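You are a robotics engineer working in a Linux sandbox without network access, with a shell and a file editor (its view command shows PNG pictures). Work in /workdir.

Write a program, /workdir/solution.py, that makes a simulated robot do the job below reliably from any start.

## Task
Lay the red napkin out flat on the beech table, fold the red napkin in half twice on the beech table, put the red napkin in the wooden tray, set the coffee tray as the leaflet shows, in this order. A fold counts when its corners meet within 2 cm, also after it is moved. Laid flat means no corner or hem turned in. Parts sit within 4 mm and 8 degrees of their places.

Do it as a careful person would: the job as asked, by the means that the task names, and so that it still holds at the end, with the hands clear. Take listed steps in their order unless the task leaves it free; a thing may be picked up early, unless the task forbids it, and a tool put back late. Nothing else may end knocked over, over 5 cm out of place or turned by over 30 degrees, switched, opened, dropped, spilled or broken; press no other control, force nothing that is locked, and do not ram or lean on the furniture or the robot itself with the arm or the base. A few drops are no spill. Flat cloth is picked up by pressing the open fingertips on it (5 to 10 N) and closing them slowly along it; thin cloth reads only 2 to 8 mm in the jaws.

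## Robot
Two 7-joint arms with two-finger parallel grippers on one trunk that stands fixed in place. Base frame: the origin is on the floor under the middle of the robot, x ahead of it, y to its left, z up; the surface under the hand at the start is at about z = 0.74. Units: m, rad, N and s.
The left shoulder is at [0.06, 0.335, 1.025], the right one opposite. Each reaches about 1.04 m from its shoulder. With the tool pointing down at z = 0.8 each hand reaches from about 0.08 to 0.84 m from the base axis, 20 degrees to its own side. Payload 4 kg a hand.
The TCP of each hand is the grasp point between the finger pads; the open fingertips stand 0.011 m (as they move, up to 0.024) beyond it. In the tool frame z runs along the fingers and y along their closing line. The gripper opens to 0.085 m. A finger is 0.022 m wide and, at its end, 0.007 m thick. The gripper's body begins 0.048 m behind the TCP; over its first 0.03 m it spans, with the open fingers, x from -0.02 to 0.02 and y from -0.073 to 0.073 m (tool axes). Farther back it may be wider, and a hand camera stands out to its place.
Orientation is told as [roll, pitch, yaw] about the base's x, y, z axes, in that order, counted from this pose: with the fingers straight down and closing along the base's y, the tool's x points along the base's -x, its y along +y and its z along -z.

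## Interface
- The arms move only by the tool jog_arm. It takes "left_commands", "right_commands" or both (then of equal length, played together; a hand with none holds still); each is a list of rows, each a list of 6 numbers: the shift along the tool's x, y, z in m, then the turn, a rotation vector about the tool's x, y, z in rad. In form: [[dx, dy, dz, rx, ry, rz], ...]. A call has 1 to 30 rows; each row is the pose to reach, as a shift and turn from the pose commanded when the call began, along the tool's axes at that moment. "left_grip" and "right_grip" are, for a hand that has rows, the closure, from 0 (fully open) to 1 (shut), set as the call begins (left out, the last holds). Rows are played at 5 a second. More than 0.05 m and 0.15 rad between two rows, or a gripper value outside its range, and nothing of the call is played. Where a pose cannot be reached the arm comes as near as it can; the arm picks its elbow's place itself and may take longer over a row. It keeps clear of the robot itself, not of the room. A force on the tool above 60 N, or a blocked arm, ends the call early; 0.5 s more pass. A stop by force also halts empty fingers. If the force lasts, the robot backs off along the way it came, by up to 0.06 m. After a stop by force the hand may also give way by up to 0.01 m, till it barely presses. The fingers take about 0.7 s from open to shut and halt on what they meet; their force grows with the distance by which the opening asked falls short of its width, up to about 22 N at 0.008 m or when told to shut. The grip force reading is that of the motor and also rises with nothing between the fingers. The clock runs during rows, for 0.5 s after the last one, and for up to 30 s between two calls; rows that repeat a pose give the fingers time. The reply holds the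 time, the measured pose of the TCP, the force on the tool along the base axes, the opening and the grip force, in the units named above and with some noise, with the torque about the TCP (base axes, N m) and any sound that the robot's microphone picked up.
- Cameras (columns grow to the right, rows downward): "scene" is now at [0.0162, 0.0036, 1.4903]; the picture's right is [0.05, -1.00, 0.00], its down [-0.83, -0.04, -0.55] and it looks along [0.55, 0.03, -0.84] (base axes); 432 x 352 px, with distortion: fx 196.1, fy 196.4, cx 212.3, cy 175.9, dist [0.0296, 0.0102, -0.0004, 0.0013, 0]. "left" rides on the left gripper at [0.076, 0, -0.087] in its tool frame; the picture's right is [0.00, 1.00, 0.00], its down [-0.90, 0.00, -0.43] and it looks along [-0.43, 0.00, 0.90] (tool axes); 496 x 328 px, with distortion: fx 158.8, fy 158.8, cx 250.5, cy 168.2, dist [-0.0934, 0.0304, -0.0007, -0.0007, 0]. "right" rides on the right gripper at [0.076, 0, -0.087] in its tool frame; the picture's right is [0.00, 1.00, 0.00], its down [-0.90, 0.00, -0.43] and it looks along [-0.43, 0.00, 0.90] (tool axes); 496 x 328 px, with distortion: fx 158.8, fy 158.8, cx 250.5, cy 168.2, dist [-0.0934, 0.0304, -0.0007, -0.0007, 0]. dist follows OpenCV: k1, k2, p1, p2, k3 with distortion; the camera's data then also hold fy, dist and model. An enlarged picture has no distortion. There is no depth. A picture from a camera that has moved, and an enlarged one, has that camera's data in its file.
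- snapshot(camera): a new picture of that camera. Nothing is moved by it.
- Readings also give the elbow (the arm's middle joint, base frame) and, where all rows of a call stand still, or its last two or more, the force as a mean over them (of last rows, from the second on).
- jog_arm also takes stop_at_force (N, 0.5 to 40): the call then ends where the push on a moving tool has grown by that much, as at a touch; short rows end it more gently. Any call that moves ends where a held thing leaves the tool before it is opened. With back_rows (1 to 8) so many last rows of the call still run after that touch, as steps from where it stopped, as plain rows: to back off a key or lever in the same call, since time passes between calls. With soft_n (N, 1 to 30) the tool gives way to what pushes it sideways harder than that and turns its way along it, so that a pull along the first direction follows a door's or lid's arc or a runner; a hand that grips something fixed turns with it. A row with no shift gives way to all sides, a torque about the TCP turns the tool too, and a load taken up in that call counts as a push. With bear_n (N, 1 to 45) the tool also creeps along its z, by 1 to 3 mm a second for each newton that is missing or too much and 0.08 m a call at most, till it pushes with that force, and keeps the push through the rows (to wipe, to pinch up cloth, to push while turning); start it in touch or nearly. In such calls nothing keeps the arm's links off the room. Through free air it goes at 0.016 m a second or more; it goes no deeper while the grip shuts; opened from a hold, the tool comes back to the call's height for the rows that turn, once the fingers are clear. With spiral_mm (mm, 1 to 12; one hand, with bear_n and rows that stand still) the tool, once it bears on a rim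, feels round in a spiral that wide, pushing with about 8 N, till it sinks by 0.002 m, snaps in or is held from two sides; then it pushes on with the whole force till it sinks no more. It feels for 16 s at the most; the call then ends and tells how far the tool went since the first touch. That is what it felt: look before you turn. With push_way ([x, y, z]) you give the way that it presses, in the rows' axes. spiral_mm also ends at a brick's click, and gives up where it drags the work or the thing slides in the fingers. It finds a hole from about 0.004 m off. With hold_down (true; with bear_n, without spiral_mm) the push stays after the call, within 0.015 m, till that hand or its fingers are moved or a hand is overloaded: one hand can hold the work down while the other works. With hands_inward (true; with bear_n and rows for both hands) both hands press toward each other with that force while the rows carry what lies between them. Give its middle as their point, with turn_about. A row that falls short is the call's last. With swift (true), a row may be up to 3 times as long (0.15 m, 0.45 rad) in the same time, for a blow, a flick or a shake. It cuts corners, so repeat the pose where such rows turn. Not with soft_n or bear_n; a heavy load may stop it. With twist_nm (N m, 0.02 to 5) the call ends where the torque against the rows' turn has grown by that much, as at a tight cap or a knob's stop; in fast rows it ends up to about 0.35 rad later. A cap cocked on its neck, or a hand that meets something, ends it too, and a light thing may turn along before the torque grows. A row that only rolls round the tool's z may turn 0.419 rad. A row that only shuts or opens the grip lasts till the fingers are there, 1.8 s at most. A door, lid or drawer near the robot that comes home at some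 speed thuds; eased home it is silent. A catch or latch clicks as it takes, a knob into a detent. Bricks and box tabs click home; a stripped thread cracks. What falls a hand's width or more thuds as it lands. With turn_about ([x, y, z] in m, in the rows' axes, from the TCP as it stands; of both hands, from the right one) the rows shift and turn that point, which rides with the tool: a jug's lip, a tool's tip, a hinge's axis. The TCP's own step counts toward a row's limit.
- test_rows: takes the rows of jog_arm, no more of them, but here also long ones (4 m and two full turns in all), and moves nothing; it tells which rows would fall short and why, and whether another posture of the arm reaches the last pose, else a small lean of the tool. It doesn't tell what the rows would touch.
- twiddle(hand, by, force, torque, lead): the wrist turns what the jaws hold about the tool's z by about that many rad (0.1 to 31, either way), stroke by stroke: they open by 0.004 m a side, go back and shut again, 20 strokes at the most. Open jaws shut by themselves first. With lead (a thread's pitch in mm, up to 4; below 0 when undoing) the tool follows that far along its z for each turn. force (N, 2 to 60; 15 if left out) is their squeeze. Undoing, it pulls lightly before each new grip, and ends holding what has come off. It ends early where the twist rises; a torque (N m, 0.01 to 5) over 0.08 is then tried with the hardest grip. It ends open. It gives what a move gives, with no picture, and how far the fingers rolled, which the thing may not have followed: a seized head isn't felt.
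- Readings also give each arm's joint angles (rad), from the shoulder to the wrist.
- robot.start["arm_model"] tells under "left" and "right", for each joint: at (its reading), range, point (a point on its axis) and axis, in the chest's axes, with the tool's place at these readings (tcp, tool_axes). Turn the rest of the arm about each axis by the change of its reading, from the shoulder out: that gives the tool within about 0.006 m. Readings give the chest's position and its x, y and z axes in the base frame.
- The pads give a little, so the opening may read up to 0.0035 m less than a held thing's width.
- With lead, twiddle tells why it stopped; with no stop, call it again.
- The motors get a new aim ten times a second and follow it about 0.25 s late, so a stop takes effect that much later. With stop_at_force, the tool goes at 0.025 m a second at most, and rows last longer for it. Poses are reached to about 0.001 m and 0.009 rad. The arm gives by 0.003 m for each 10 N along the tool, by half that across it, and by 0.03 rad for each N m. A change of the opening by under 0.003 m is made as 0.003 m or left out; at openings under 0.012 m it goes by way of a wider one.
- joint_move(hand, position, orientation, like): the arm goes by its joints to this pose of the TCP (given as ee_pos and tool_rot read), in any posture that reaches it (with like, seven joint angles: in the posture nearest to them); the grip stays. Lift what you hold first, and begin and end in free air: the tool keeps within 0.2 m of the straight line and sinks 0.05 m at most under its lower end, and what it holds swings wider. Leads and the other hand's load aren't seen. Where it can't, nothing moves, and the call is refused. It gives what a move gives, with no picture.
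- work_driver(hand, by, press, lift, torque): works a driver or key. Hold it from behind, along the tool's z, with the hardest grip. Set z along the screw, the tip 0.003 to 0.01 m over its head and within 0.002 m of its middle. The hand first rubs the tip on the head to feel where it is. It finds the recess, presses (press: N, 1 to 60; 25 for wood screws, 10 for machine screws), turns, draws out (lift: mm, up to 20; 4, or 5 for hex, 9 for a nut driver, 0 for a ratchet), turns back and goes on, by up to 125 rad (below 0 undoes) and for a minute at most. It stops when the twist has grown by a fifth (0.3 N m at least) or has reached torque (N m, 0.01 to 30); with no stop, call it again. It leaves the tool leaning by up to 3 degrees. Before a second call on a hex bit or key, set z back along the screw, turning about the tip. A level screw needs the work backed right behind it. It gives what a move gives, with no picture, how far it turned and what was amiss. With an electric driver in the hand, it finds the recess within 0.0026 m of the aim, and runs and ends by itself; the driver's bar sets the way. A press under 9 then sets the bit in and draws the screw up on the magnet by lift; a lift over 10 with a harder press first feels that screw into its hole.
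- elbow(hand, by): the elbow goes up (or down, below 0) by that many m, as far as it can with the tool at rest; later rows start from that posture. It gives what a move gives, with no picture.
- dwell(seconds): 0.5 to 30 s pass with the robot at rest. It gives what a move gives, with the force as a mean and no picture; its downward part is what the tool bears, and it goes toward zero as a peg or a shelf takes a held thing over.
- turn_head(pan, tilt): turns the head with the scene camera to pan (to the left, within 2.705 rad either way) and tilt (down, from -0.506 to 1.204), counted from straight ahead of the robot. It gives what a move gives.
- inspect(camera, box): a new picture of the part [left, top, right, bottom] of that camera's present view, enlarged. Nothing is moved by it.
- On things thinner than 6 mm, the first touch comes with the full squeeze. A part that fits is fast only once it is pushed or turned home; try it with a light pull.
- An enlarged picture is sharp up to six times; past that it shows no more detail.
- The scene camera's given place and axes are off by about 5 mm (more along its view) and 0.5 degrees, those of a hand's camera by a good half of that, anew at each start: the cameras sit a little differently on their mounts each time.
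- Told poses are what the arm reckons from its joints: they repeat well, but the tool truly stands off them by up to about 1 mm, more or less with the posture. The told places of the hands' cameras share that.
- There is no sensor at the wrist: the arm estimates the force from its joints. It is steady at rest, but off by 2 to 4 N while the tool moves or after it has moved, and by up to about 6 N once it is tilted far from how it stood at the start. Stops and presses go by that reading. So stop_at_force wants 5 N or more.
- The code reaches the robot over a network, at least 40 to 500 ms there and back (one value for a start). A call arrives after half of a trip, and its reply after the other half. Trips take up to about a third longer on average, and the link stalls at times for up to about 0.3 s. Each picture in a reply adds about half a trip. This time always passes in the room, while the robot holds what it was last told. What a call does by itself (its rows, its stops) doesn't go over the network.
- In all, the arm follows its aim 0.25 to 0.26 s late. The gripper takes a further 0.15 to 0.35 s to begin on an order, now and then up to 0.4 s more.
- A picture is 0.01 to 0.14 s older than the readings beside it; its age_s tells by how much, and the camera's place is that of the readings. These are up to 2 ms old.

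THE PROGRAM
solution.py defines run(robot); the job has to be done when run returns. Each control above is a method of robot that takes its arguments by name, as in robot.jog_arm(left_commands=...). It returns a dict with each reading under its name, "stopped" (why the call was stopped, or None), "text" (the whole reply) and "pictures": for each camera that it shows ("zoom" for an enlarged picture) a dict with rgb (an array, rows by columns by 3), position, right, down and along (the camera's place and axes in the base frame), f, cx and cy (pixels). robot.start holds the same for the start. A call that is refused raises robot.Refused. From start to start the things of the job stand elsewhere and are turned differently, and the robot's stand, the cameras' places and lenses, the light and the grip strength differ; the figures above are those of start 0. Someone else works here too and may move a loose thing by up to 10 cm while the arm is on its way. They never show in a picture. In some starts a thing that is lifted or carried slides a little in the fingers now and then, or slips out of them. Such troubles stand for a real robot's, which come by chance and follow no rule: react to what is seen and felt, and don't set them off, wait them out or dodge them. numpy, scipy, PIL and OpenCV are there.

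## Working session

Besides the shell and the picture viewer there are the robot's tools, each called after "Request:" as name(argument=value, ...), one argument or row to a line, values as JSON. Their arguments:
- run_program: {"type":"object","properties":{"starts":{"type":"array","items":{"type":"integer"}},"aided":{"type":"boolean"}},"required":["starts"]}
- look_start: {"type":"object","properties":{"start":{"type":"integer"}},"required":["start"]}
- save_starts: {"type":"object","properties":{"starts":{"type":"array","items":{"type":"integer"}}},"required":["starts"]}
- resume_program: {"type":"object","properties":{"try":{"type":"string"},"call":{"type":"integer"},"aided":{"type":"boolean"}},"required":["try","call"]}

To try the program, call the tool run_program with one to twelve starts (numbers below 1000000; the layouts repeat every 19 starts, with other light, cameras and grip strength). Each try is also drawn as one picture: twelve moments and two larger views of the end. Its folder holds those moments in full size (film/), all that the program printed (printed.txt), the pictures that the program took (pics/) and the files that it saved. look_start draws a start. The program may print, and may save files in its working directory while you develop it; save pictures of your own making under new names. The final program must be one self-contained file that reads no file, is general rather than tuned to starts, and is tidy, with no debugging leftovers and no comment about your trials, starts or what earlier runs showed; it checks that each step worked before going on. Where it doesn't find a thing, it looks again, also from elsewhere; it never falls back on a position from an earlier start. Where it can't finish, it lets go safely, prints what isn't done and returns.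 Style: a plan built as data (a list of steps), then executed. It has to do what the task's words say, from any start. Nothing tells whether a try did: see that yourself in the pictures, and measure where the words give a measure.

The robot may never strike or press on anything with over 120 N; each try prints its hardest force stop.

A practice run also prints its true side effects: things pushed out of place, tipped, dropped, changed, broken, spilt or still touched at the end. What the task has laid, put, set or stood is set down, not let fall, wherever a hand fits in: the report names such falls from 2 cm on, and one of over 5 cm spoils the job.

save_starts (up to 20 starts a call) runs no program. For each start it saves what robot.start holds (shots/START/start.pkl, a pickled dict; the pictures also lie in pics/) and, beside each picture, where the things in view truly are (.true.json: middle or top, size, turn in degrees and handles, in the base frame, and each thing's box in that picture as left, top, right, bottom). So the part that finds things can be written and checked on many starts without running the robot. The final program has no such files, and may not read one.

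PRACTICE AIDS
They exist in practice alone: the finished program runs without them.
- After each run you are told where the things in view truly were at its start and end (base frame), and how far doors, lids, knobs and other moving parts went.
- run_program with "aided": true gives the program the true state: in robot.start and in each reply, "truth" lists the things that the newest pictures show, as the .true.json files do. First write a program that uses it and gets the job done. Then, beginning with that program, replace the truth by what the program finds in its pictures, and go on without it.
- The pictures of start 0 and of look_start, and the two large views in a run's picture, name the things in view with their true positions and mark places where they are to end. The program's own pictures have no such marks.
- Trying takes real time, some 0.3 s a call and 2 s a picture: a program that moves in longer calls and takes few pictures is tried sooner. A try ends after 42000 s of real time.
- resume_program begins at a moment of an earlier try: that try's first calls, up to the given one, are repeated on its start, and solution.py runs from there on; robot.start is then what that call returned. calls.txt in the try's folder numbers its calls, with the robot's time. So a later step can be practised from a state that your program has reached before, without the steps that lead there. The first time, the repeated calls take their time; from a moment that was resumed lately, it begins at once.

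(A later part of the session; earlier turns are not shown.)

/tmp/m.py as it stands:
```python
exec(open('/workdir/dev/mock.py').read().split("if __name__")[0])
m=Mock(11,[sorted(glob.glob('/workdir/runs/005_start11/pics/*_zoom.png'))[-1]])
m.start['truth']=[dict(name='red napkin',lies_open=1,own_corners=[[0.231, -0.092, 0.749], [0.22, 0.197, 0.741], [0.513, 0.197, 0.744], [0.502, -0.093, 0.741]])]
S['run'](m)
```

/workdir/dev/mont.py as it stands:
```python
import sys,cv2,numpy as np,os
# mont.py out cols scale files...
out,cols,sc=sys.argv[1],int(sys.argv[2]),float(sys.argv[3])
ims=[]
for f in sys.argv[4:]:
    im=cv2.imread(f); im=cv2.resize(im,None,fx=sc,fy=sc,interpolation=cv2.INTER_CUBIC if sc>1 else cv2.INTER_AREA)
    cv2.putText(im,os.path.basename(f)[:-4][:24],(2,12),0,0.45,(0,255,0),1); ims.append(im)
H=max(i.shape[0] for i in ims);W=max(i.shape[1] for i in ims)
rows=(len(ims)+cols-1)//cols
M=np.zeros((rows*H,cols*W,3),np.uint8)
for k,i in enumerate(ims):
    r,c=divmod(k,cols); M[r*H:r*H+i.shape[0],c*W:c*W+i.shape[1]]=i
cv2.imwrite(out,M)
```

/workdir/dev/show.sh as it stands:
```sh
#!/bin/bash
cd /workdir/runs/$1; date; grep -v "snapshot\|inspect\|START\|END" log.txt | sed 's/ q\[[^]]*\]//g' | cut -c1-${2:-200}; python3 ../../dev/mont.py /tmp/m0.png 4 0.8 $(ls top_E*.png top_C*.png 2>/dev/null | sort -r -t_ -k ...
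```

```bash
cd /workdir; for r in 010 011 012 013 014; do echo "== $r"; grep -E "^(SCRAPE|G=|PITCH|INSET|FORCE)" runs/${r}_start11/solution.py | head -3; grep -E "^TRUE|^LOOK" runs/${r}_start11/log.txt | sed 's/corners.*TRUE//' | cut -c1-200; done; ls runs/013_start11
```

```text
== 010
LOOK 01 call 4 t 180.2 area 0.920 hem 0.92  0.94 0.756 [[.231,-.092,.749],[.22,.197,.741],[.513,.197,.744],[.502,-.093,.741]]
TRUE Ah [[.231,-.092,.749],[.22,.197,.741],[.513,.197,.744],[.502,-.093,.741]] 0.756
LOOK 02 call 15 t 199.4 area 0.497 hem 0.67  0.5 0.757 [[.281,-.083,.747],[.296,.203,.741],[.354,.196,.741],[.308,-.084,.741]]
TRUE Hh [[.281,-.083,.747],[.296,.203,.741],[.354,.196,.741],[.308,-.084,.741]] 0.757
TRUE H1 [[.333,-.094,.741],[.295,.191,.741],[.354,.184,.741],[.312,-.067,.748]] 0.77
TRUE H2 [[.301,-.098,.749],[.295,.191,.741],[.353,.185,.741],[.304,-.073,.74]] 0.764
TRUE E1 [[.296,-.094,.753],[.296,.189,.741],[.353,.185,.741],[.304,-.073,.741]] 0.763
TRUE E2 [[.286,-.085,.744],[.28,.165,.741],[.34,.179,.741],[.309,-.08,.741]] 0.76
TRUE E2 [[.286,-.085,.744],[.28,.165,.741],[.34,.179,.741],[.309,-.08,.741]] 0.76
TRUE E3 [[.31,.046,.749],[.291,.045,.784],[.417,.096,.743],[.399,0,.741]] 0.911
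TRUE E3 [[.311,.049,.749],[.292,.048,.782],[.417,.096,.743],[.399,0,.741]] 0.911
LOOK 03 call 45 t 243.3 area 0.223 hem 0.18  0.23 0.837 [[.272,-.13,.741],[.282,-.103,.741],[.424,-.027,.741],[.417,-.073,.74]]
TRUE E4 [[.272,-.13,.741],[.282,-.103,.741],[.424,-.027,.741],[.417,-.073,.74]] 0.837
TRUE C0 [[.272,-.13,.741],[.282,-.103,.741],[.424,-.027,.741],[.417,-.073,.74]] 0.837
TRUE C1 [[.272,-.131,.742],[.284,-.103,.741],[.422,-.025,.741],[.417,-.075,.74]] 0.814
TRUE C2 [[.271,-.135,.742],[.287,-.102,.741],[.405,-.033,.741],[.414,-.08,.74]] 0.812
TRUE C3 [[.268,-.133,.743],[.339,-.088,.751],[.422,-.049,.759],[.418,-.084,.741]] 0.845
TRUE C4 [[.284,.31,.743],[.388,.483,.757],[.425,.459,.746],[.459,.294,.741]] 0.786
TRUE C5 [[.284,.31,.743],[.388,.483,.757],[.425,.459,.746],[.459,.294,.741]] 0.786
== 011
TRUE E1 [[.292,-.113,.745],[.292,.177,.744],[.291,.18,.743],[.291,-.108,.741]] 0.748
TRUE E2 [[.291,-.093,.745],[.301,.162,.741],[.306,.172,.744],[.291,-.091,.741]] 0.764
TRUE E2 [[.291,-.093,.745],[.301,.162,.741],[.306,.172,.744],[.291,-.091,.741]] 0.764
TRUE E3 [[.302,.006,.767],[.302,.034,.772],[.33,.047,.741],[.34,.038,.741]] 0.914
== 012
TRUE E2 [[.28,-.07,.745],[.286,.142,.741],[.29,.153,.744],[.279,-.067,.741]] 0.773
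TRUE E25 [[.282,-.062,.746],[.283,.14,.741],[.289,.153,.744],[.281,-.058,.741]] 0.802
TRUE E3 [[.285,.008,.77],[.292,.029,.757],[.299,.028,.741],[.288,.033,.769]] 0.906
== 013
TRUE E2 [[.283,-.084,.745],[.289,.151,.744],[.29,.157,.744],[.281,-.08,.741]] 0.771
TRUE E3 [[.281,.001,.78],[.29,.026,.778],[.295,.028,.761],[.281,.026,.778]] 0.922
TRUE E35 [[.281,-.03,.748],[.285,-.021,.741],[.295,-.04,.742],[.283,-.028,.741]] 0.78
LOOK 01 call 18 t 239.9 area 0.253 hem 0.30  0.26 0.755 [[.281,-.03,.749],[.285,-.021,.741],[.295,-.04,.742],[.283,-.028,.741]]
TRUE E4 [[.281,-.03,.749],[.285,-.021,.741],[.295,-.04,.742],[.283,-.028,.741]] 0.755
TRUE C0 [[.281,-.03,.749],[.285,-.021,.741],[.295,-.04,.742],[.283,-.028,.741]] 0.755
TRUE C1 [[.281,-.033,.749],[.285,-.024,.741],[.295,-.043,.741],[.282,-.031,.741]] 0.763
TRUE C2 [[.277,-.032,.748],[.281,-.023,.741],[.289,-.043,.741],[.278,-.03,.741]] 0.77
TRUE C3 [[.28,-.021,.789],[.292,.024,.777],[.287,.015,.77],[.285,.013,.786]] 0.915
TRUE C35 [[.329,.392,.754],[.334,.388,.746],[.331,.384,.751],[.327,.398,.751]] 0.779
TRUE C4 [[.328,.397,.754],[.335,.39,.746],[.331,.386,.751],[.327,.401,.75]] 0.771
TRUE C5 [[.328,.397,.754],[.335,.39,.746],[.331,.386,.751],[.327,.401,.75]] 0.771
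== 014
TRUE E2 [[.287,-.092,.745],[.289,.156,.743],[.291,.164,.744],[.286,-.09,.741]] 0.762
TRUE E3 [[.298,.006,.762],[.287,.027,.776],[.32,.041,.741],[.344,.021,.741]] 0.914
TRUE E35 [[.304,-.047,.743],[.274,-.016,.75],[.351,-.063,.751],[.373,-.061,.745]] 0.771
LOOK 01 call 18 t 239.9 area 0.299 hem 0.03  0.29 0.767 [[.304,-.047,.743],[.274,-.016,.75],[.351,-.064,.751],[.372,-.061,.745]]
TRUE E4 [[.304,-.047,.743],[.274,-.016,.75],[.351,-.064,.751],[.372,-.061,.745]] 0.767
TRUE C0 [[.304,-.047,.743],[.274,-.016,.75],[.351,-.064,.751],[.372,-.061,.745]] 0.767
TRUE C2 [[.315,-.01,.753],[.279,.004,.755],[.334,-.034,.744],[.348,-.036,.746]] 0.788
TRUE C3 [[.306,.005,.821],[.305,.018,.787],[.33,.03,.773],[.343,.027,.774]] 0.886
TRUE C35 [[.357,.426,.751],[.357,.452,.746],[.378,.462,.745],[.388,.456,.746]] 0.797
TRUE C4 [[.348,.397,.752],[.359,.451,.746],[.379,.458,.745],[.392,.442,.746]] 0.784
TRUE C5 [[.348,.397,.752],[.359,.451,.746],[.379,.458,.745],[.392,.442,.746]] 0.784
calls.txt
film
film.png
log.txt
pics
printed.txt
solution.py
top_01.png
top_C0l.png
top_C1l.png
top_C2l.png
top_C35l.png
top_C3s.png
top_C4l.png
top_C5s.png
top_E2r.png
top_E35r.png
top_E3r.png
top_E4s.png
```

```bash
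cd /workdir; bash dev/show.sh 013_start11 170 | head -60
```

```text
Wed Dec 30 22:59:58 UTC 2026
#2 jog_ 7 {'swift': True,'left_grip': 0.25,'right_grip': 0.25} t 214.2  L [.418,.032,.805] [0,-.05,3.14] F[-1.0,0,.0] gap 0.0644 R [.297,.034,.806] [0,-.05,-.0] F[0,1.0,2
#3 jog_ 3 {} t 215.4  L [.418,.032,.761] [0,-.05,3.14] F[-1.0,-1.0,1.0] gap 0.0644 R [.297,.034,.761] [0,-.05,-.01] F[0,-1.0,2.0] gap 0.0641
#4 jog_ 4 {'bear_n': 10} t 216.8  L [.418,.031,.759] [0,-.04,-3.14] F[-3.0,1.0,11.0] gap 0.0648 R [.297,.034,.76] [0,-.05,-.01] F[0,-2.0,11.0] gap 0.0644
#5 jog_ 4 {'bear_n': 10,'left_grip': 1.0,'right_grip': 1.0} t 223.0  L [.42,.032,.765] [0,-.04,-3.14] F[-3.0,1.0,10.0] gap 0.0025 R [.298,.034,.766] [0,-.05,-.0] F[1.0,-1
TRUE E2 [[.283,-.084,.745],[.289,.151,.744],[.29,.157,.744],[.281,-.08,.741]] 0.771
#8 jog_ 7 {} t 225.2  L [.417,.032,.918] [0,-.06,3.14] F[-1.0,1.0,.0] gap 0.0025 R [.297,.031,.919] [0,-.05,-.0] F[0,-1.0,1.0] gap 0.0032
TRUE E3 [[.281,.001,.78],[.29,.026,.778],[.295,.028,.761],[.281,.026,.778]] 0.922
#11 jog_ 9 {} t 227.9  L [.417,-.128,.92] [.4,-.05,3.14] F[-1.0,0,-1.0] gap 0.0025 R [.299,-.127,.92] [-.4,-.05,.0] F[-1.0,1.0,2.0] gap 0.0032
#12 jog_ 15 {} t 231.5  L [.418,.097,.777] [.4,-.05,3.14] F[0,-1.0,-1.0] gap 0.0025 R [.299,.097,.777] [-.4,-.05,.0] F[0,0,1.0] gap 0.0032
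TRUE E35 [[.281,-.03,.748],[.285,-.021,.741],[.295,-.04,.742],[.283,-.028,.741]] 0.78
#15 jog_ 2 {'left_grip': 0.76,'right_grip': 0.76} t 233.1  L [.418,.097,.777] [.4,-.05,3.14] F[0,-1.0,-1.0] gap 0.0205 R [.299,.097,.777] [-.4,-.05,.0] F[0,-1.0,1.0] gap 
#16 jog_ 7 {} t 235.1  L [.418,.157,.848] [.4,-.05,3.14] F[-2.0,1.0,-1.0] gap 0.0205 R [.298,.157,.847] [-.4,-.05,.0] F[-1.0,1.0,.0] gap 0.0202
#17 jog_ 8 {'swift': True} t 239.9  L [.42,.406,1.02] [0,0,1.57] F[-2.0,-2.0,-1.0] gap 0.0205 R [.422,-.215,1.02] [0,0,-1.57] F[-1.0,0,1.0] gap 0.0202
LOOK 01 call 18 t 239.9 area 0.253 hem 0.30 corners [] TRUE 0.26 0.755 [[.281,-.03,.749],[.285,-.021,.741],[.295,-.04,.742],[.283,-.028,.741]]
TRUE E4 [[.281,-.03,.749],[.285,-.021,.741],[.295,-.04,.742],[.283,-.028,.741]] 0.755
edge [.358,.119]
#20 jog_ 7 {'swift': True,'left_grip': 0.29} t 242.5  L [.357,.098,.82] [0,0,-.0] F[-1.0,0,.0] gap 0.0605
TRUE C0 [[.281,-.03,.749],[.285,-.021,.741],[.295,-.04,.742],[.283,-.028,.741]] 0.755
#23 jog_ 3 {} t 243.9  L [.358,.101,.764] [-.09,0,-.0] F[-1.0,0,-.0] gap 0.0605
#24 jog_ 4 {'bear_n': 7} t 245.3  L [.358,.1,.762] [-.08,0,-.0] F[-1.0,2.0,6.0] gap 0.0612
#25 jog_ 2 {'bear_n': 7,'left_grip': 0.47} t 246.3  L [.358,.095,.764] [-.07,0,-.0] F[-1.0,6.0,9.0] gap 0.0461
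#26 jog_ 2 {'bear_n': 7,'left_grip': 0.65} t 247.3  L [.358,.087,.765] [-.08,0,-.0] F[-1.0,6.0,10.0] gap 0.031
TRUE C1 [[.281,-.033,.749],[.285,-.024,.741],[.295,-.043,.741],[.282,-.031,.741]] 0.763
#29 jog_ 2 {'bear_n': 7,'left_grip': 0.82} t 249.0  L [.358,.077,.766] [-.09,0,-.0] F[-3.0,0,6.0] gap 0.0148
#30 jog_ 2 {'bear_n': 7,'left_grip': 1.0} t 250.0  L [.358,.071,.766] [-.09,0,-.01] F[0,2.0,8.0] gap 0.0036
TRUE C2 [[.277,-.032,.748],[.281,-.023,.741],[.289,-.043,.741],[.278,-.03,.741]] 0.77
#33 jog_ 8 {} t 252.4  L [.359,.01,.912] [0,.01,.0] F[-1.0,-1.0,-1.0] gap 0.0032
TRUE C3 [[.28,-.021,.789],[.292,.024,.777],[.287,.015,.77],[.285,.013,.786]] 0.915
#35 jog_ 26 {} t 258.3  L [.402,.501,.776] [0,0,.04] F[0,-2.0,2.0] gap 0.0032
#36 jog_ 2 {'bear_n': 4} t 259.3  L [.402,.501,.775] [.01,0,.04] F[-1.0,-1.0,2.0] gap 0.0032
x
TRUE C35 [[.329,.392,.754],[.334,.388,.746],[.331,.384,.751],[.327,.398,.751]] 0.779
#39 jog_ 2 {'bear_n': 4,'left_grip': 0.79} t 260.5  L [.403,.51,.775] [0,0,.04] F[-1.0,-2.0,1.0] gap 0.0184
#40 jog_ 2 {'bear_n': 4,'left_grip': 0.58} t 261.5  L [.402,.518,.772] [0,0,.04] F[-1.0,-1.0,2.0] gap 0.0364
#41 jog_ 2 {'bear_n': 4,'left_grip': 0.36} t 263.0  L [.401,.527,.771] [0,0,.04] F[0,0,1.0] gap 0.0544
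#42 jog_ 5 {} t 264.5  L [.402,.528,.872] [0,0,.04] F[-1.0,-1.0,.0] gap 0.0544
TRUE C4 [[.328,.397,.754],[.335,.39,.746],[.331,.386,.751],[.327,.401,.75]] 0.771
#44 jog_ 7 {'swift': True} t 267.6  L [.421,.101,1.02] [0,0,1.57] F[-1.0,0,1.0] gap 0.0544 R [.421,-.299,1.02] [0,0,-1.57] F[-1.0,1.0,2.0] gap 0.0202
TRUE C5 [[.328,.397,.754],[.335,.39,.746],[.331,.386,.751],[.327,.401,.75]] 0.771
```

```bash
cd /workdir; grep -h -o "t [0-9.]* stopped[^[]*" runs/*/log.txt | sed 's/^t [0-9.]* //; s/row [0-9]*/row N/; s/ [LR] $//' | sort | uniq -c | sort -rn | head; grep -h "^     \[" runs/*/log.txt | sed 's/[0-9][0-9.]*/N/g' | cut -c1-220 | sort | uniq -c | sort -rn | head -30
```

```text
     23 stopped in row N (right hand): the force on the tool changed by as much as was asked; the commanded pose now lies on the row's line,as far along as the tool got
      4 stopped in row N (right hand): the force on the tool changed by as much as was asked; the commanded pose now lies on the row's line, as far along as the tool got
      4 stopped in row N (left hand): the held thing left the tool; the commanded pose is now the measured one
      3 stopped in row N (right hand): the held thing left the tool; the commanded pose is now the measured one
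      2 stopped in row N (left hand): the force on the tool changed by as much as was asked; the commanded pose now lies on the row's line, as far along as the tool got
      1 stopped in row N (right hand): the held thing left the tool; the commanded pose is now the measured one ('r', 
      1 stopped in row N (left hand): the held thing left the tool; the commanded pose is now the measured one ('l', 
      1 stopped in row N (left hand): the force on the tool passed its limit at 62 N (the readings are from after the stop) (hand on the other arm); the commanded pose is now the measured one ('r', 
      1 stopped in row N (left hand): the arm was blocked (arm near the other arm); the commanded pose is now the measured one
     39      ['stops so far: N']
     23      ["stopped in row N (right hand): the force on the tool changed by as much as was asked; the commanded pose now lies on the row's line,as far along as the tool got"]
     15      ['left hand out of reach, approached as far as the arm can: row N (row N: joint N at its end (N is at the shoulder); short by N m and N rad)']
      7      ['right hand out of reach,approached as far as the arm can: row N (row N: joint N at its end (N is at the shoulder); short by N m and N rad)']
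      6      ['right hand out of reach, approached as far as the arm can: row N (row N: the arm would meet the other arm; short by N m and N rad)']
      5      ['stopped in row N (left hand): the held thing left the tool; the commanded pose is now the measured one']
      3      ['stopped in row N (right hand): the held thing left the tool; the commanded pose is now the measured one']
      3      ["stopped in row N (right hand): the force on the tool changed by as much as was asked; the commanded pose now lies on the row's line, as far along as the tool got"]
      2      ['right hand out of reach, approached as far as the arm can: row N (row N: joint N at its end (N is at the shoulder); short by N m and N rad)']
      2      ['heard: thud']
      2      ["stopped in row N (left hand): the force on the tool changed by as much as was asked; the commanded pose now lies on the row's line, as far along as the tool got"]
      2      ["right hand out of reach, approached as far as the arm can: row N (row N: the arm would meet the robot's body; short by N m and N rad)"]
      1      ['stops so far: N, the hardest at N N', 'stopped in row N (left hand): the force on the tool passed its limit at N N (the readings are from after the stop) (hand on the other arm); the commanded pose is now the meas
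      1      ['stops so far: N', 'stopped in row N (right hand): the held thing left the tool; the commanded pose is now the measured one']
      1      ['stops so far: N', "stopped in row N (right hand): the force on the tool changed by as much as was asked; the commanded pose now lies on the row's line, as far along as the tool got"]
      1      ['right hand out of reach,approached as far as the arm can: row N (row N: joint N,N at its end (N is at the shoulder); short by N m and N rad)']
      1      ['left hand out of reach,approached as far as the arm can: row N (row N: the arm would meet the other arm; short by N m and N rad)']
      1      ['left hand out of reach, approached as far as the arm can: row N (row N: the arm would meet the other arm; short by N m and N rad)']
      1      ['left hand out of reach, approached as far as the arm can: row N (row N: the arm would meet the other arm; short by N m and N rad)', 'right hand out of reach, approached as far as the arm can: row N (row N: the arm
      1      ["left hand out of reach, approached as far as the arm can: row N (row N: the arm would meet the robot's body; short by N m and N rad)"]
```

```bash
cd /workdir; cat dev/mock.py dev/m.py; grep -n "TAKE\|LOOK" runs/005_start11/log.txt | cut -c1-220; grep -A6 "^TAKE" runs/005_start11/log.txt | tail -8 | cut -c1-250
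```

```text
"""kinematic mock with planar pictures: catches exceptions, row limits and reach faults"""
import sys,os,json,glob,pickle,random,numpy as np,cv2
from scipy.spatial.transform import Rotation as Rot
os.makedirs('/tmp/mock',exist_ok=True); os.chdir('/tmp/mock'); open('log.txt','w').close()
S={}; exec(compile(open('/workdir/solution.py').read(),'/workdir/solution.py','exec'),S)
def loadp(path):
    p=json.load(open(path[:-4]+'.json')); p['rgb']=cv2.imread(path)[:,:,::-1].copy(); return p
class Refused(Exception): pass
class Mock:
    Refused=Refused
    def __init__(s,n,naps):
        s.start=pickle.load(open(f'/workdir/shots/{n}/start.pkl','rb')); s.st=dict(s.start); s.naps=naps; s.k=0
        s.T={t['name']:t for t in json.load(open(f'/workdir/shots/{n}/pics/000_scene.true.json'))['things']}
        s.v=S['TopView'](S['Picture'](s.start['pictures']['scene']),(0,-0.9),(1,0.9),0.001,0.748)
        s.bg=(s.v.rgb-4).copy(); W=s.T['wooden tray']; s.wm=S['Box'](W['centre'][:2],np.radians(W['yaw']),(0.26,0.26)).outside_by(s.v.xy)<0
        s.sprite=s.bg[s.wm]; s.wood=np.median(s.bg[(s.v.xy[...,0]>0.28)&(s.v.xy[...,0]<0.6)&(abs(s.v.xy[...,1])<0.5)],0)
        s.bg[s.wm]=s.wood; s.bg[np.linalg.norm(s.v.xy-s.T['red napkin']['centre'][:2],axis=-1)<0.15]=s.wood
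        s.ws=np.zeros(2); s.hold=False; s.t=0
        s.pose={h:(np.array(s.st[h+'_ee_pos']),S['axes_of'](np.r_[0,0,0,s.st[h+'_tool_rot']])) for h in('left','right')}
    def world(s):
        im=s.bg.copy(); r,c=np.nonzero(s.wm); im[r-int(s.ws[0]*1000),c-int(s.ws[1]*1000)]=s.sprite
        f=s.naps[s.k%len(s.naps)]; v=S['TopView'](S['Picture'](loadp(f)),(0.2,-0.2),(0.6,0.3)); c=S['Cloth'](v,v.xy[...,0]>0)
        r,q=np.nonzero(c.mask); d=(c.middle-[0.40,0.03])*1000; w=np.median(v.rgb[~c.mask],0)
        im[r+400+int(d[0]),q+600+int(d[1])]=(v.rgb[c.mask]-4)*s.wood/w
        return np.clip(im,0,255).astype(np.uint8)
    def reply(s):
        o=dict(s.st,stopped=None,text='',time=round(s.t,1)); o.pop('pictures',None)
        for h,(p,R) in s.pose.items(): o[h+'_ee_pos']=p.tolist(); o[h+'_tool_rot']=Rot.from_matrix(R@np.diag([-1,1,-1.])).as_euler('xyz').tolist()
        return o
    def jog_arm(s,**k):
        m=3 if k.get('swift') else 1
        assert not(k.get('swift') and 'bear_n' in k)
        for h in('left','right'):
            if h+'_commands' not in k: continue
            rows=np.array(k[h+'_commands']); assert 1<=len(rows)<=30; p,R=s.pose[h]; prev=np.zeros(6)
            for r in rows:
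                assert np.linalg.norm(r[:3]-prev[:3])<=0.05*m,(r,prev); assert (Rot.from_rotvec(prev[3:]).inv()*Rot.from_rotvec(r[3:])).magnitude()<=0.15*m,(r,prev); prev=r
                q=p+R@r[:3]; w=q-0.31*(R@Rot.from_rotvec(r[3:]).as_matrix())[:,2]; d=np.linalg.norm(w-[0.06,0.335*S['SIDE'][h],1.025])
                if not 0.245<d<0.72: print('reach',h,q.round(3),round(d,3))
            if h+'_grip' in k:
                g=0.085*(1-k[h+'_grip']); was=s.st[h+'_finger_gap']; s.hold=h=='left' and g==0 and was>0.045
                if g>0.02 and 0<was<0.002 and h=='left': s.k+=1
                s.st[h+'_finger_gap']=max(g,0.006 if s.hold else 0.0015)
            if s.hold and h=='left': s.ws+=(R@rows[-1,:3])[:2]
            s.pose[h]=(p+R@rows[-1,:3],R@Rot.from_rotvec(rows[-1,3:]).as_matrix())
        s.t+=len(rows)/5+0.7; return s.reply()
    def cam(s,c):
        d=dict(s.start['pictures'][c]); d['dist']=None
        if c!='scene':
            p,R=s.pose[c]; d.update(position=p+R@[.076,0,-.087],right=R@[0,1,0],down=R@[-.903,0,-.43],along=R@[-.43,0,.903])
        d['fy']=d['f']; return d
    def render(s,d,W,H):
        u,v=np.meshgrid(np.arange(W),np.arange(H)); ray=((u-d['cx'])/d['f'])[...,None]*d['right']+((v-d['cy'])/d['f'])[...,None]*d['down']+np.array(d['along'])
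        X=d['position']+ray*((0.744-d['position'][2])/np.minimum(ray[...,2:],-1e-3))
        d['rgb']=S['sample'](cv2.GaussianBlur(s.world(),(0,0),0.8),s.v.pixel(X[...,:2])); return d
    def snapshot(s,camera):
        d=s.cam(camera); H,W=d['rgb'].shape[:2]; return dict(s.reply(),pictures={camera:s.render(d,W,H)})
    def inspect(s,camera,box):
        d=s.cam(camera); H,W=d['rgb'].shape[:2]; k=min(W/(box[2]-box[0]),H/(box[3]-box[1]))
        d.update(f=d['f']*k,fy=d['f']*k,cx=(d['cx']-box[0])*k,cy=(d['cy']-box[1])*k)
        return dict(s.reply(),pictures={'zoom':s.render(d,int(k*(box[2]-box[0])),int(k*(box[3]-box[1])))})
    def turn_head(s,**k): return s.reply()
    def dwell(s,**k): return s.reply()
    def joint_move(s,hand,position,orientation,like=None):
        s.pose[hand]=(np.array(position),S['axes_of'](np.r_[0,0,0,orientation])); s.st[hand+'_joint angles']=like; return s.reply()
if __name__=='__main__':
    n=int(sys.argv[1]); naps=[sorted(glob.glob(f'/workdir/runs/{a}/pics/*_zoom.png'))[int(b)] for a,b in (x.split(':') for x in sys.argv[2:])]
    S['run'](Mock(n,naps))
import sys; sys.path.insert(0,'/workdir/dev')
import mock,glob,numpy as np
naps=[sorted(glob.glob('/workdir/runs/005_start11/pics/*_zoom.png'))[-1]]
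m=mock.Mock(11,naps); m.t=float(sys.argv[1]); m.start['time']=m.t
m.T['red napkin']['own_corners']=[[.284,-.116,.75],[.284,.178,.75],[.283,.181,.75],[.282,-.111,.75]]
mock.S['TRUTH'].update(m.T); mock.S['run'](m)
20:LOOK 01 call 17 t 18.9 area 0.183 hem 0.13 corners [] TRUE 0.18 0.803 [[0.443, -0.025, 0.741], [0.546, -0.038, 0.741], [0.467, -0.051, 0.786], [0.35, 0.019, 0.741]]
21:TAKE {'left': ('fold', [0.371, -0.003], -37, 143), 'right': ('fold', [0.534, -0.056], 122, -58)}
39:LOOK 02 call 32 t 51.5 area 0.270 hem 0.36 corners [([0.334, -0.108], 0.95, 1)] TRUE 0.3 0.785 [[0.48, -0.062, 0.751], [0.464, -0.143, 0.76], [0.356, -0.172, 0.759], [0.328, -0.102, 0.746]]
40:TAKE {'left': ('corner', [0.357, -0.114], -16, 164), 'right': ('fold', [0.534, -0.065], -147, -147)}
56:LOOK 03 call 46 t 86.0 area 0.183 hem 0.30 corners [([0.33, -0.064], 0.85, 1)] TRUE 0.25 0.795 [[0.462, -0.133, 0.741], [0.328, -0.058, 0.741], [0.387, -0.152, 0.751], [0.342, -0.069, 0.741]]
57:TAKE {'left': ('corner', [0.345, -0.083], -52, 128), 'right': ('fold', [0.498, -0.148], 172, -188)}
74:LOOK 04 call 60 t 116.8 area 0.558 hem 0.55 corners [([0.295, 0.182], 0.96, 0), ([0.453, -0.038], 0.82, 0)] TRUE 0.57 0.77 [[0.51, 0.0, 0.741], [0.5, 0.125, 0.741], [0.29, 0.188, 0.741], [0.355, -0.067, 0.741]]
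75:TAKE {'left': ('corner', [0.313, 0.165], -43, 137), 'right': ('hem', [0.341, 0.004], 26, 26)}
90:LOOK 05 call 73 t 143.8 area 0.752 hem 0.59 corners [([0.313, 0.161], 0.91, 1), ([0.289, -0.128], 0.92, 0)] TRUE 0.77 0.764 [[0.285, -0.121, 0.741], [0.308, 0.165, 0.741], [0.508, 0.15, 0.745], [0.459, -0.034, 0.764]]
91:TAKE {'left': ('corner', [0.327, 0.142], -53, 127), 'right': ('corner', [0.306, -0.111], 45, -135)}
107:LOOK 06 call 87 t 171.5 area 0.921 hem 0.93 corners [([0.52, 0.19], 0.96, 0), ([0.226, 0.192], 0.95, 1), ([0.238, -0.097], 0.79, 0), ([0.507, -0.099], 0.91, 1)] TRUE 0.94 0.756 [[0.231, -0.092, 0.749], [0.22, 0.197, 
--
TAKE {'left': ('corner', [0.327, 0.142], -53, 127), 'right': ('corner', [0.306, -0.111], 45, -135)}
#74 jog_ 5 {'swift': True, 'left_grip': 0.65, 'right_grip': 0.65} t 147.6  L [0.327, 0.143, 0.868] [-0.0, -0.0, 2.22] F[-1.0, 0.0, 0.0] gap 0.0299 R [0.306, -0.111, 0.87] [0.0, 0.0, -2.36] F[-1.0, -0.0, 1.0] gap 0.0295
#75 snapshot left
#76 snapshot right
#77 jog_ 4 {} t 149.3  L [0.328, 0.142, 0.765] [-0.0, -0.0, 2.22] F[-2.0, 0.0, -1.0] gap 0.0299 R [0.304, -0.106, 0.767] [0.0, 0.0, -2.36] F[-1.0, -0.0, 1.0] gap 0.0295
#78 jog_ 5 {'bear_n': 7} t 150.9  L [0.326, 0.132, 0.764] [-0.0, -0.0, 2.22] F[-2.0, 2.0, 4.0] gap 0.0299 R [0.305, -0.097, 0.765] [0.0, 0.0, -2.36] F[0.0, -2.0, 6.0] gap 0.0299
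#79 jog_ 4 {'bear_n': 7, 'left_grip': 1.0, 'right_grip': 1.0} t 157.1  L [0.326, 0.132, 0.765] [0.0, 0.0, 2.21] F[-2.0, 0.0, 6.0] gap 0.0011 R [0.305, -0.096, 0.765] [-0.0, -0.0, -2.35] F[-1.0, 0.0, 5.0] gap 0.0022
```

```bash
cd /workdir; grep -B3 "passed its limit\|was blocked" runs/*/log.txt | grep -v snapshot | cut -c1-330; echo; grep -B2 "out of reach" runs/00[45]*/log.txt | grep -v "snapshot\|^--" | sed 's/out of reach, approached as far as the arm can//; s/F\[[^]]*\] gap [0-9.]*//g; s/runs.//; s/.log.txt//' | cut -c1-260 | awk '!s[substr($0,1,40)]++' | head -50
```

```text
runs/004_start0/log.txt-     ['left hand out of reach, approached as far as the arm can: row 2 (row 2: the arm would meet the other arm; short by 0.014 m and 0.035 rad)']
runs/004_start0/log.txt-   napkin [[0.382, -0.07, 0.751], [0.479, -0.02, 0.755], [0.521, 0.226, 0.746], [0.385, 0.219, 0.741]] open 0.47 top 0.844 {}
runs/004_start0/log.txt-go 1 real 14.2 t 62.2 None ('l', [0.4703, 0.221, 0.8218], [0.014, -0.014, 1.512], 'F', [1.0, 8.9, -24.2], 'gap', 0.0403, 0.0, 'j7', 1.426) ('r', [0.3929, 0.1256, 0.8924], [-0.033, 0.084, -2.724], 'F', [-1.8, -9.6, 26.7], 'gap', 0.0399, 0.0, 'j7', -0.042)
runs/004_start0/log.txt:go 20 real 56.9 t 68.9 stopped in row 12 (left hand): the force on the tool passed its limit at 62 N (the readings are from after the stop) (hand on the other arm); the commanded pose is now the measured one ('r', [0.4812, 0.0641, 0.8952], [0.007, 0.21, -1.242], 'F', [-1.8, 0.6, -1.0], 'gap', 0.0399, 0.1,
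runs/004_start0/log.txt:     ['stops so far: 1, the hardest at 62 N', 'stopped in row 12 (left hand): the force on the tool passed its limit at 62 N (the readings are from after the stop) (hand on the other arm); the commanded pose is now the measured one']
--
runs/005_start10/log.txt-#18 inspect scene
runs/005_start10/log.txt-LOOK 01 call 18 t 30.1 area 0.221 hem 0.35 corners [] TRUE 0.22 0.795 [[0.399, -0.043, 0.74], [0.508, -0.057, 0.741], [0.383, -0.073, 0.745], [0.303, 0.003, 0.741]]
runs/005_start10/log.txt-TAKE {'left': ('fold', [0.501, -0.081], 140, 140), 'right': ('fold', [0.321, -0.005], -24, -204)}
runs/005_start10/log.txt:#19 jog_ 7 {'swift': True, 'left_grip': 0.65, 'right_grip': 0.65} t 34.3 stopped in row 6 (left hand): the arm was blocked (arm near the other arm); the commanded pose is now the measured one L [0.491, -0.038, 0.958] [0.0, -0.0, 2.34] F[-0.0, -2.0, -1.0] gap 0.03 R [0.332, -0.04, 0.958] [-0.0, -0.0, 2.95
runs/005_start10/log.txt:     ['left hand out of reach, approached as far as the arm can: row 5 (row 5: the arm would meet the other arm; short by 0.013 m and 0.035 rad)', 'right hand out of reach, approached as far as the arm can: row 5 (row 5: the arm would meet the other arm; short by 0.012 m and 0.07 rad)', 'stops so far: 1'

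004_start0-go 1 real 13.3 t 51.3 None ('r', [0.4949, -0.0601, 0.7811], [-0.007, -0.005, -1.569], 'F', [-0.7, 1.5, 1.1], 'gap', 0.0304, 0.1, 'j7', 0.958)
004_start0-go 7 real 26.7 t 54.2 None ('r', [0.4112, 0.1273, 0.8806], [-0.002, 0.0, -2.885], 'F', [-0.9, 0.8, -0.1], 'gap', 0.0304, 0.0, 'j7', -0.194)
004_start0:     ['right hand : row 5 (row 5: the arm would meet the other arm; short by 0.011 m and 0.07 rad)']
004_start0-   napkin [[0.386, -0.079, 0.75], [0.483, -0.028, 0.759], [0.546, 0.196, 0.741], [0.38, 0.211, 0.741]] open 0.5 top 0.803 {}
004_start0-go 3 real 8.1 t 55.2 None ('r', [0.4072, 0.1375, 0.8621], [-0.002, 0.005, -2.951], 'F', [-0.8, -0.6, 2.9], 'gap', 0.0304, 0.0, 'j7', -0.269)
004_start0:     ['right hand : row 1 (row 1: the arm would meet the other arm; short by 0.022 m and 0.07 rad)']
004_start0-go 4 real 23.3 t 58.6 None ('r', [0.4085, 0.1379, 0.859], [-0.004, 0.023, -2.957], 'F', [-0.9, -1.2, 5.4], 'gap', 0.0, 15.2, 'j7', -0.271)
004_start0-go 25 real 10.4 t 59.5 None ('r', [0.4123, 0.1412, 0.8741], [-0.021, 0.08, -2.977], 'F', [-1.7, -5.3, 24.9], 'gap', 0.0, 16.1, 'j7', -0.29) ('l', [0.4913, 0.2255, 0.8049], [0.023, -0.038, 1.573], 'F', [1.6, 4.8, -26.2], 'gap', 0.0015, 21.6, 'j7', 1.
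004_start0-   napkin [[0.382, -0.07, 0.751], [0.482, -0.024, 0.757], [0.553, 0.202, 0.741], [0.385, 0.219, 0.741]] open 0.51 top 0.822 {}
004_start0-go 29 real 12.5 t 60.6 None ('r', [0.3943, 0.126, 0.8964], [-0.032, 0.099, -2.73], 'F', [-2.9, -6.8, 30.0], 'gap', 0.0, 15.8, 'j7', -0.051) ('l', [0.4697, 0.2221, 0.8278], [0.021, -0.023, 1.511], 'F', [2.1, 9.7, -32.4], 'gap', 0.0015, 21.5, 'j7', 1.
004_start0:     ['left hand : row 2 (row 2: the arm would meet the other arm; short by 0.014 m and 0.035 rad)']
004_start5-go 4 real 32.7 t 35.3 None ('l', [0.2249, -0.0517, 0.7661], [0.003, 0.0, 2.677], 'F', [1.1, 0.6, 6.1], 'gap', 0.0, 30.4, 'j7', -0.504)
004_start5-go 12 real 24.7 t 39.3 None ('l', [0.3478, -0.1979, 1.1319], [-0.005, 0.0, 1.623], 'F', [1.5, -0.5, 0.6], 'gap', 0.0, 29.9, 'j7', 0.447)
004_start5:     ['left hand : row 11 (row 11: joint 6 at its end (1 is at the shoulder); short by 0.017 m and 0.052 rad)']
004_start5-   napkin [[0.337, -0.096, 0.741], [0.453, -0.121, 0.749], [0.377, -0.088, 0.788], [0.212, -0.045, 0.742]] open 0.25 top 0.795 {}
004_start5-go 15 real 4.2 t 40.2 None ('l', [0.3504, -0.1992, 1.1307], [-0.003, 0.011, 1.606], 'F', [1.0, -0.1, 1.3], 'gap', 0.0, 30.2, 'j7', 0.466)
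004_start5:     ['left hand : row 1 (row 1: joint 6 at its end (1 is at the shoulder); short by 0.007 m and 0.035 rad)']
004_start5-P [ 0.3155    -0.1595806] span 0.29019082314161976
004_start5-go 4 real 26.5 t 45.5 None ('r', [0.3393, -0.3205, 0.9544], [0.0, 0.004, -1.544], 'F', [0.8, -1.2, 0.7], 'gap', 0.0304, 0.1, 'j7', 0.469)
004_start5:     ['right hand : row 2 (row 2: the arm would meet the other arm; short by 0.086 m and 0.262 rad)']
004_start5-go 6 real 4.7 t 46.4 None ('r', [0.3393, -0.3206, 0.9543], [0.0, 0.004, -1.544], 'F', [0.8, -1.2, 0.6], 'gap', 0.0304, 0.0, 'j7', 0.469)
004_start5:     ['right hand : row 1 (row 1: the arm would meet the other arm; short by 0.042 m and 0.087 rad)']
004_start5-go 4 real 9.2 t 48.2 None ('r', [0.3392, -0.3209, 0.9533], [0.0, 0.004, -1.544], 'F', [0.7, -1.8, 0.2], 'gap', 0.0304, 0.0, 'j7', 0.105)
004_start5:     ["right hand : row 1 (row 1: the arm would meet the robot's body; short by 0.0 m and 0.0 rad)"]
004_start5-go 4 real 7.0 t 49.8 None ('r', [0.339, -0.321, 0.9524], [0.0, 0.004, -1.544], 'F', [-0.1, 0.5, 1.1], 'gap', 0.0, 27.4, 'j7', 0.105)
004_start5:     ["right hand : row 2 (row 2: the arm would meet the robot's body; short by 0.0 m and 0.0 rad)"]
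004_start7-go 1 real 21.3 t 51.5 None ('r', [0.4948, -0.0498, 0.7815], [0.0, -0.004, -1.578], 'F', [-2.4, 0.8, 0.0], 'gap', 0.0296, 0.1, 'j7', 1.105)
004_start7-go 7 real 26.6 t 53.5 None ('r', [0.3849, 0.0869, 0.8802], [0.002, 0.007, -2.408], 'F', [-2.5, 0.4, 0.7], 'gap', 0.0296, 0.1, 'j7', 0.169)
004_start7:     ['right hand : row 4 (row 4: the arm would meet the other arm; short by 0.034 m and 0.175 rad)']
005_start10-TAKE {'left': ('fold', [0.501, -0.081], 140, 140), 'right': ('fold', [0.321, -0.005], -24, -204)}
005_start10-#19 jog_ 7 {'swift': True, 'left_grip': 0.65, 'right_grip': 0.65} t 34.3 stopped in row 6 (left hand): the arm was blocked (arm near the other arm); the commanded pose is now the measured one L [0.491, -0.038, 0.958] [0.0, -0.0, 2.34]  R [0.332, -0
005_start10:     ['left hand : row 5 (row 5: the arm would meet the other arm; short by 0.013 m and 0.035 rad)', 'right hand out of reach, approached as far as the arm can: row 5 (row 5: the arm would meet the other arm; short by 0.012 m and 0.07 rad)', 'stops
005_start13-TAKE {'left': ('fold', [0.601, -0.187], 157, 157), 'right': ('corner', [0.335, -0.122], 8, -172)}
005_start13-#32 jog_ 8 {'swift': True, 'left_grip': 0.65, 'right_grip': 0.65} t 63.1  L [0.579, -0.133, 0.954] [0.0, 0.0, 2.63]  R [0.335, -0.121, 0.947] [0.01, 0.0, -3.01] 
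005_start13:     ['left hand : row 6 (row 6: joint 4 at its end (1 is at the shoulder); short by 0.056 m and 0.105 rad)']
005_start13-#37 jog_ 8 {'swift': True, 'left_grip': 0.65, 'right_grip': 0.65} t 74.4  L [0.578, -0.134, 0.956] [-0.0, 0.0, 2.64]  R [0.336, -0.122, 0.95] [-0.0, 0.0, -3.0] 
005_start16-TAKE {'left': ('corner', [0.298, 0.228], -16, 164), 'right': ('fold', [0.621, 0.196], -155, -155)}
005_start16-#33 jog_ 8 {'swift': True, 'left_grip': 0.65, 'right_grip': 0.65} t 73.6  L [0.298, 0.227, 0.95] [-0.0, -0.0, 2.87]  R [0.584, 0.126, 0.957] [0.0, 0.0, -2.55] 
005_start16:     ['right hand : row 6 (row 6: joint 4 at its end (1 is at the shoulder); short by 0.073 m and 0.157 rad)']
005_start17-TAKE {'left': ('fold', [0.617, -0.147], 159, 159), 'right': ('corner', [0.354, -0.115], -1, -181)}
005_start17-#33 jog_ 7 {'swift': True, 'left_grip': 0.65, 'right_grip': 0.65} t 61.3  L [0.598, -0.112, 0.953] [0.0, 0.0, 2.69]  R [0.354, -0.116, 0.949] [-0.0, -0.0, 3.12] 
005_start17:     ['left hand : row 5 (row 5: joint 4 at its end (1 is at the shoulder); short by 0.035 m and 0.087 rad)']
005_start5-TAKE {'left': ('fold', [0.558, -0.197], -167, 193), 'right': ('corner', [0.326, -0.276], 74, -106)}
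005_start5-#33 jog_ 7 {'swift': True, 'left_grip': 0.65, 'right_grip': 0.65} t 75.9  L [0.542, -0.176, 0.949] [0.0, 0.0, -3.0]  R [0.326, -0.277, 0.949] [0.0, -0.0, -1.84] 
005_start5:     ['left hand : row 5 (row 5: joint 4 at its end (1 is at the shoulder); short by 0.024 m and 0.087 rad)']
005_start5-#38 jog_ 7 {'swift': True, 'left_grip': 0.65, 'right_grip': 0.65} t 86.2  L [0.542, -0.173, 0.954] [0.0, 0.0, -2.99]  R [0.325, -0.276, 0.95] [-0.0, -0.0, -1.85] 
005_start5-TAKE {'left': ('fold', [0.557, -0.197], -163, 17), 'right': ('corner', [0.326, -0.276], 74, -106)}
005_start5-#43 jog_ 7 {'swift': True, 'left_grip': 0.65, 'right_grip': 0.65} t 94.5  L [0.542, -0.174, 0.954] [-0.0, -0.0, 0.38]  R [0.326, -0.277, 0.95] [-0.0, 0.0, -1.85] 
005_start9-TAKE {'left': ('fold', [0.241, 0.185], -18, 162), 'right': ('fold', [0.558, 0.184], -176, -176)}
005_start9-#61 jog_ 7 {'swift': True, 'left_grip': 0.65, 'right_grip': 0.65} t 139.5  L [0.242, 0.184, 0.949] [-0.0, 0.0, 2.83]  R [0.548, 0.171, 0.951] [-0.01, 0.0, -3.03] 
```

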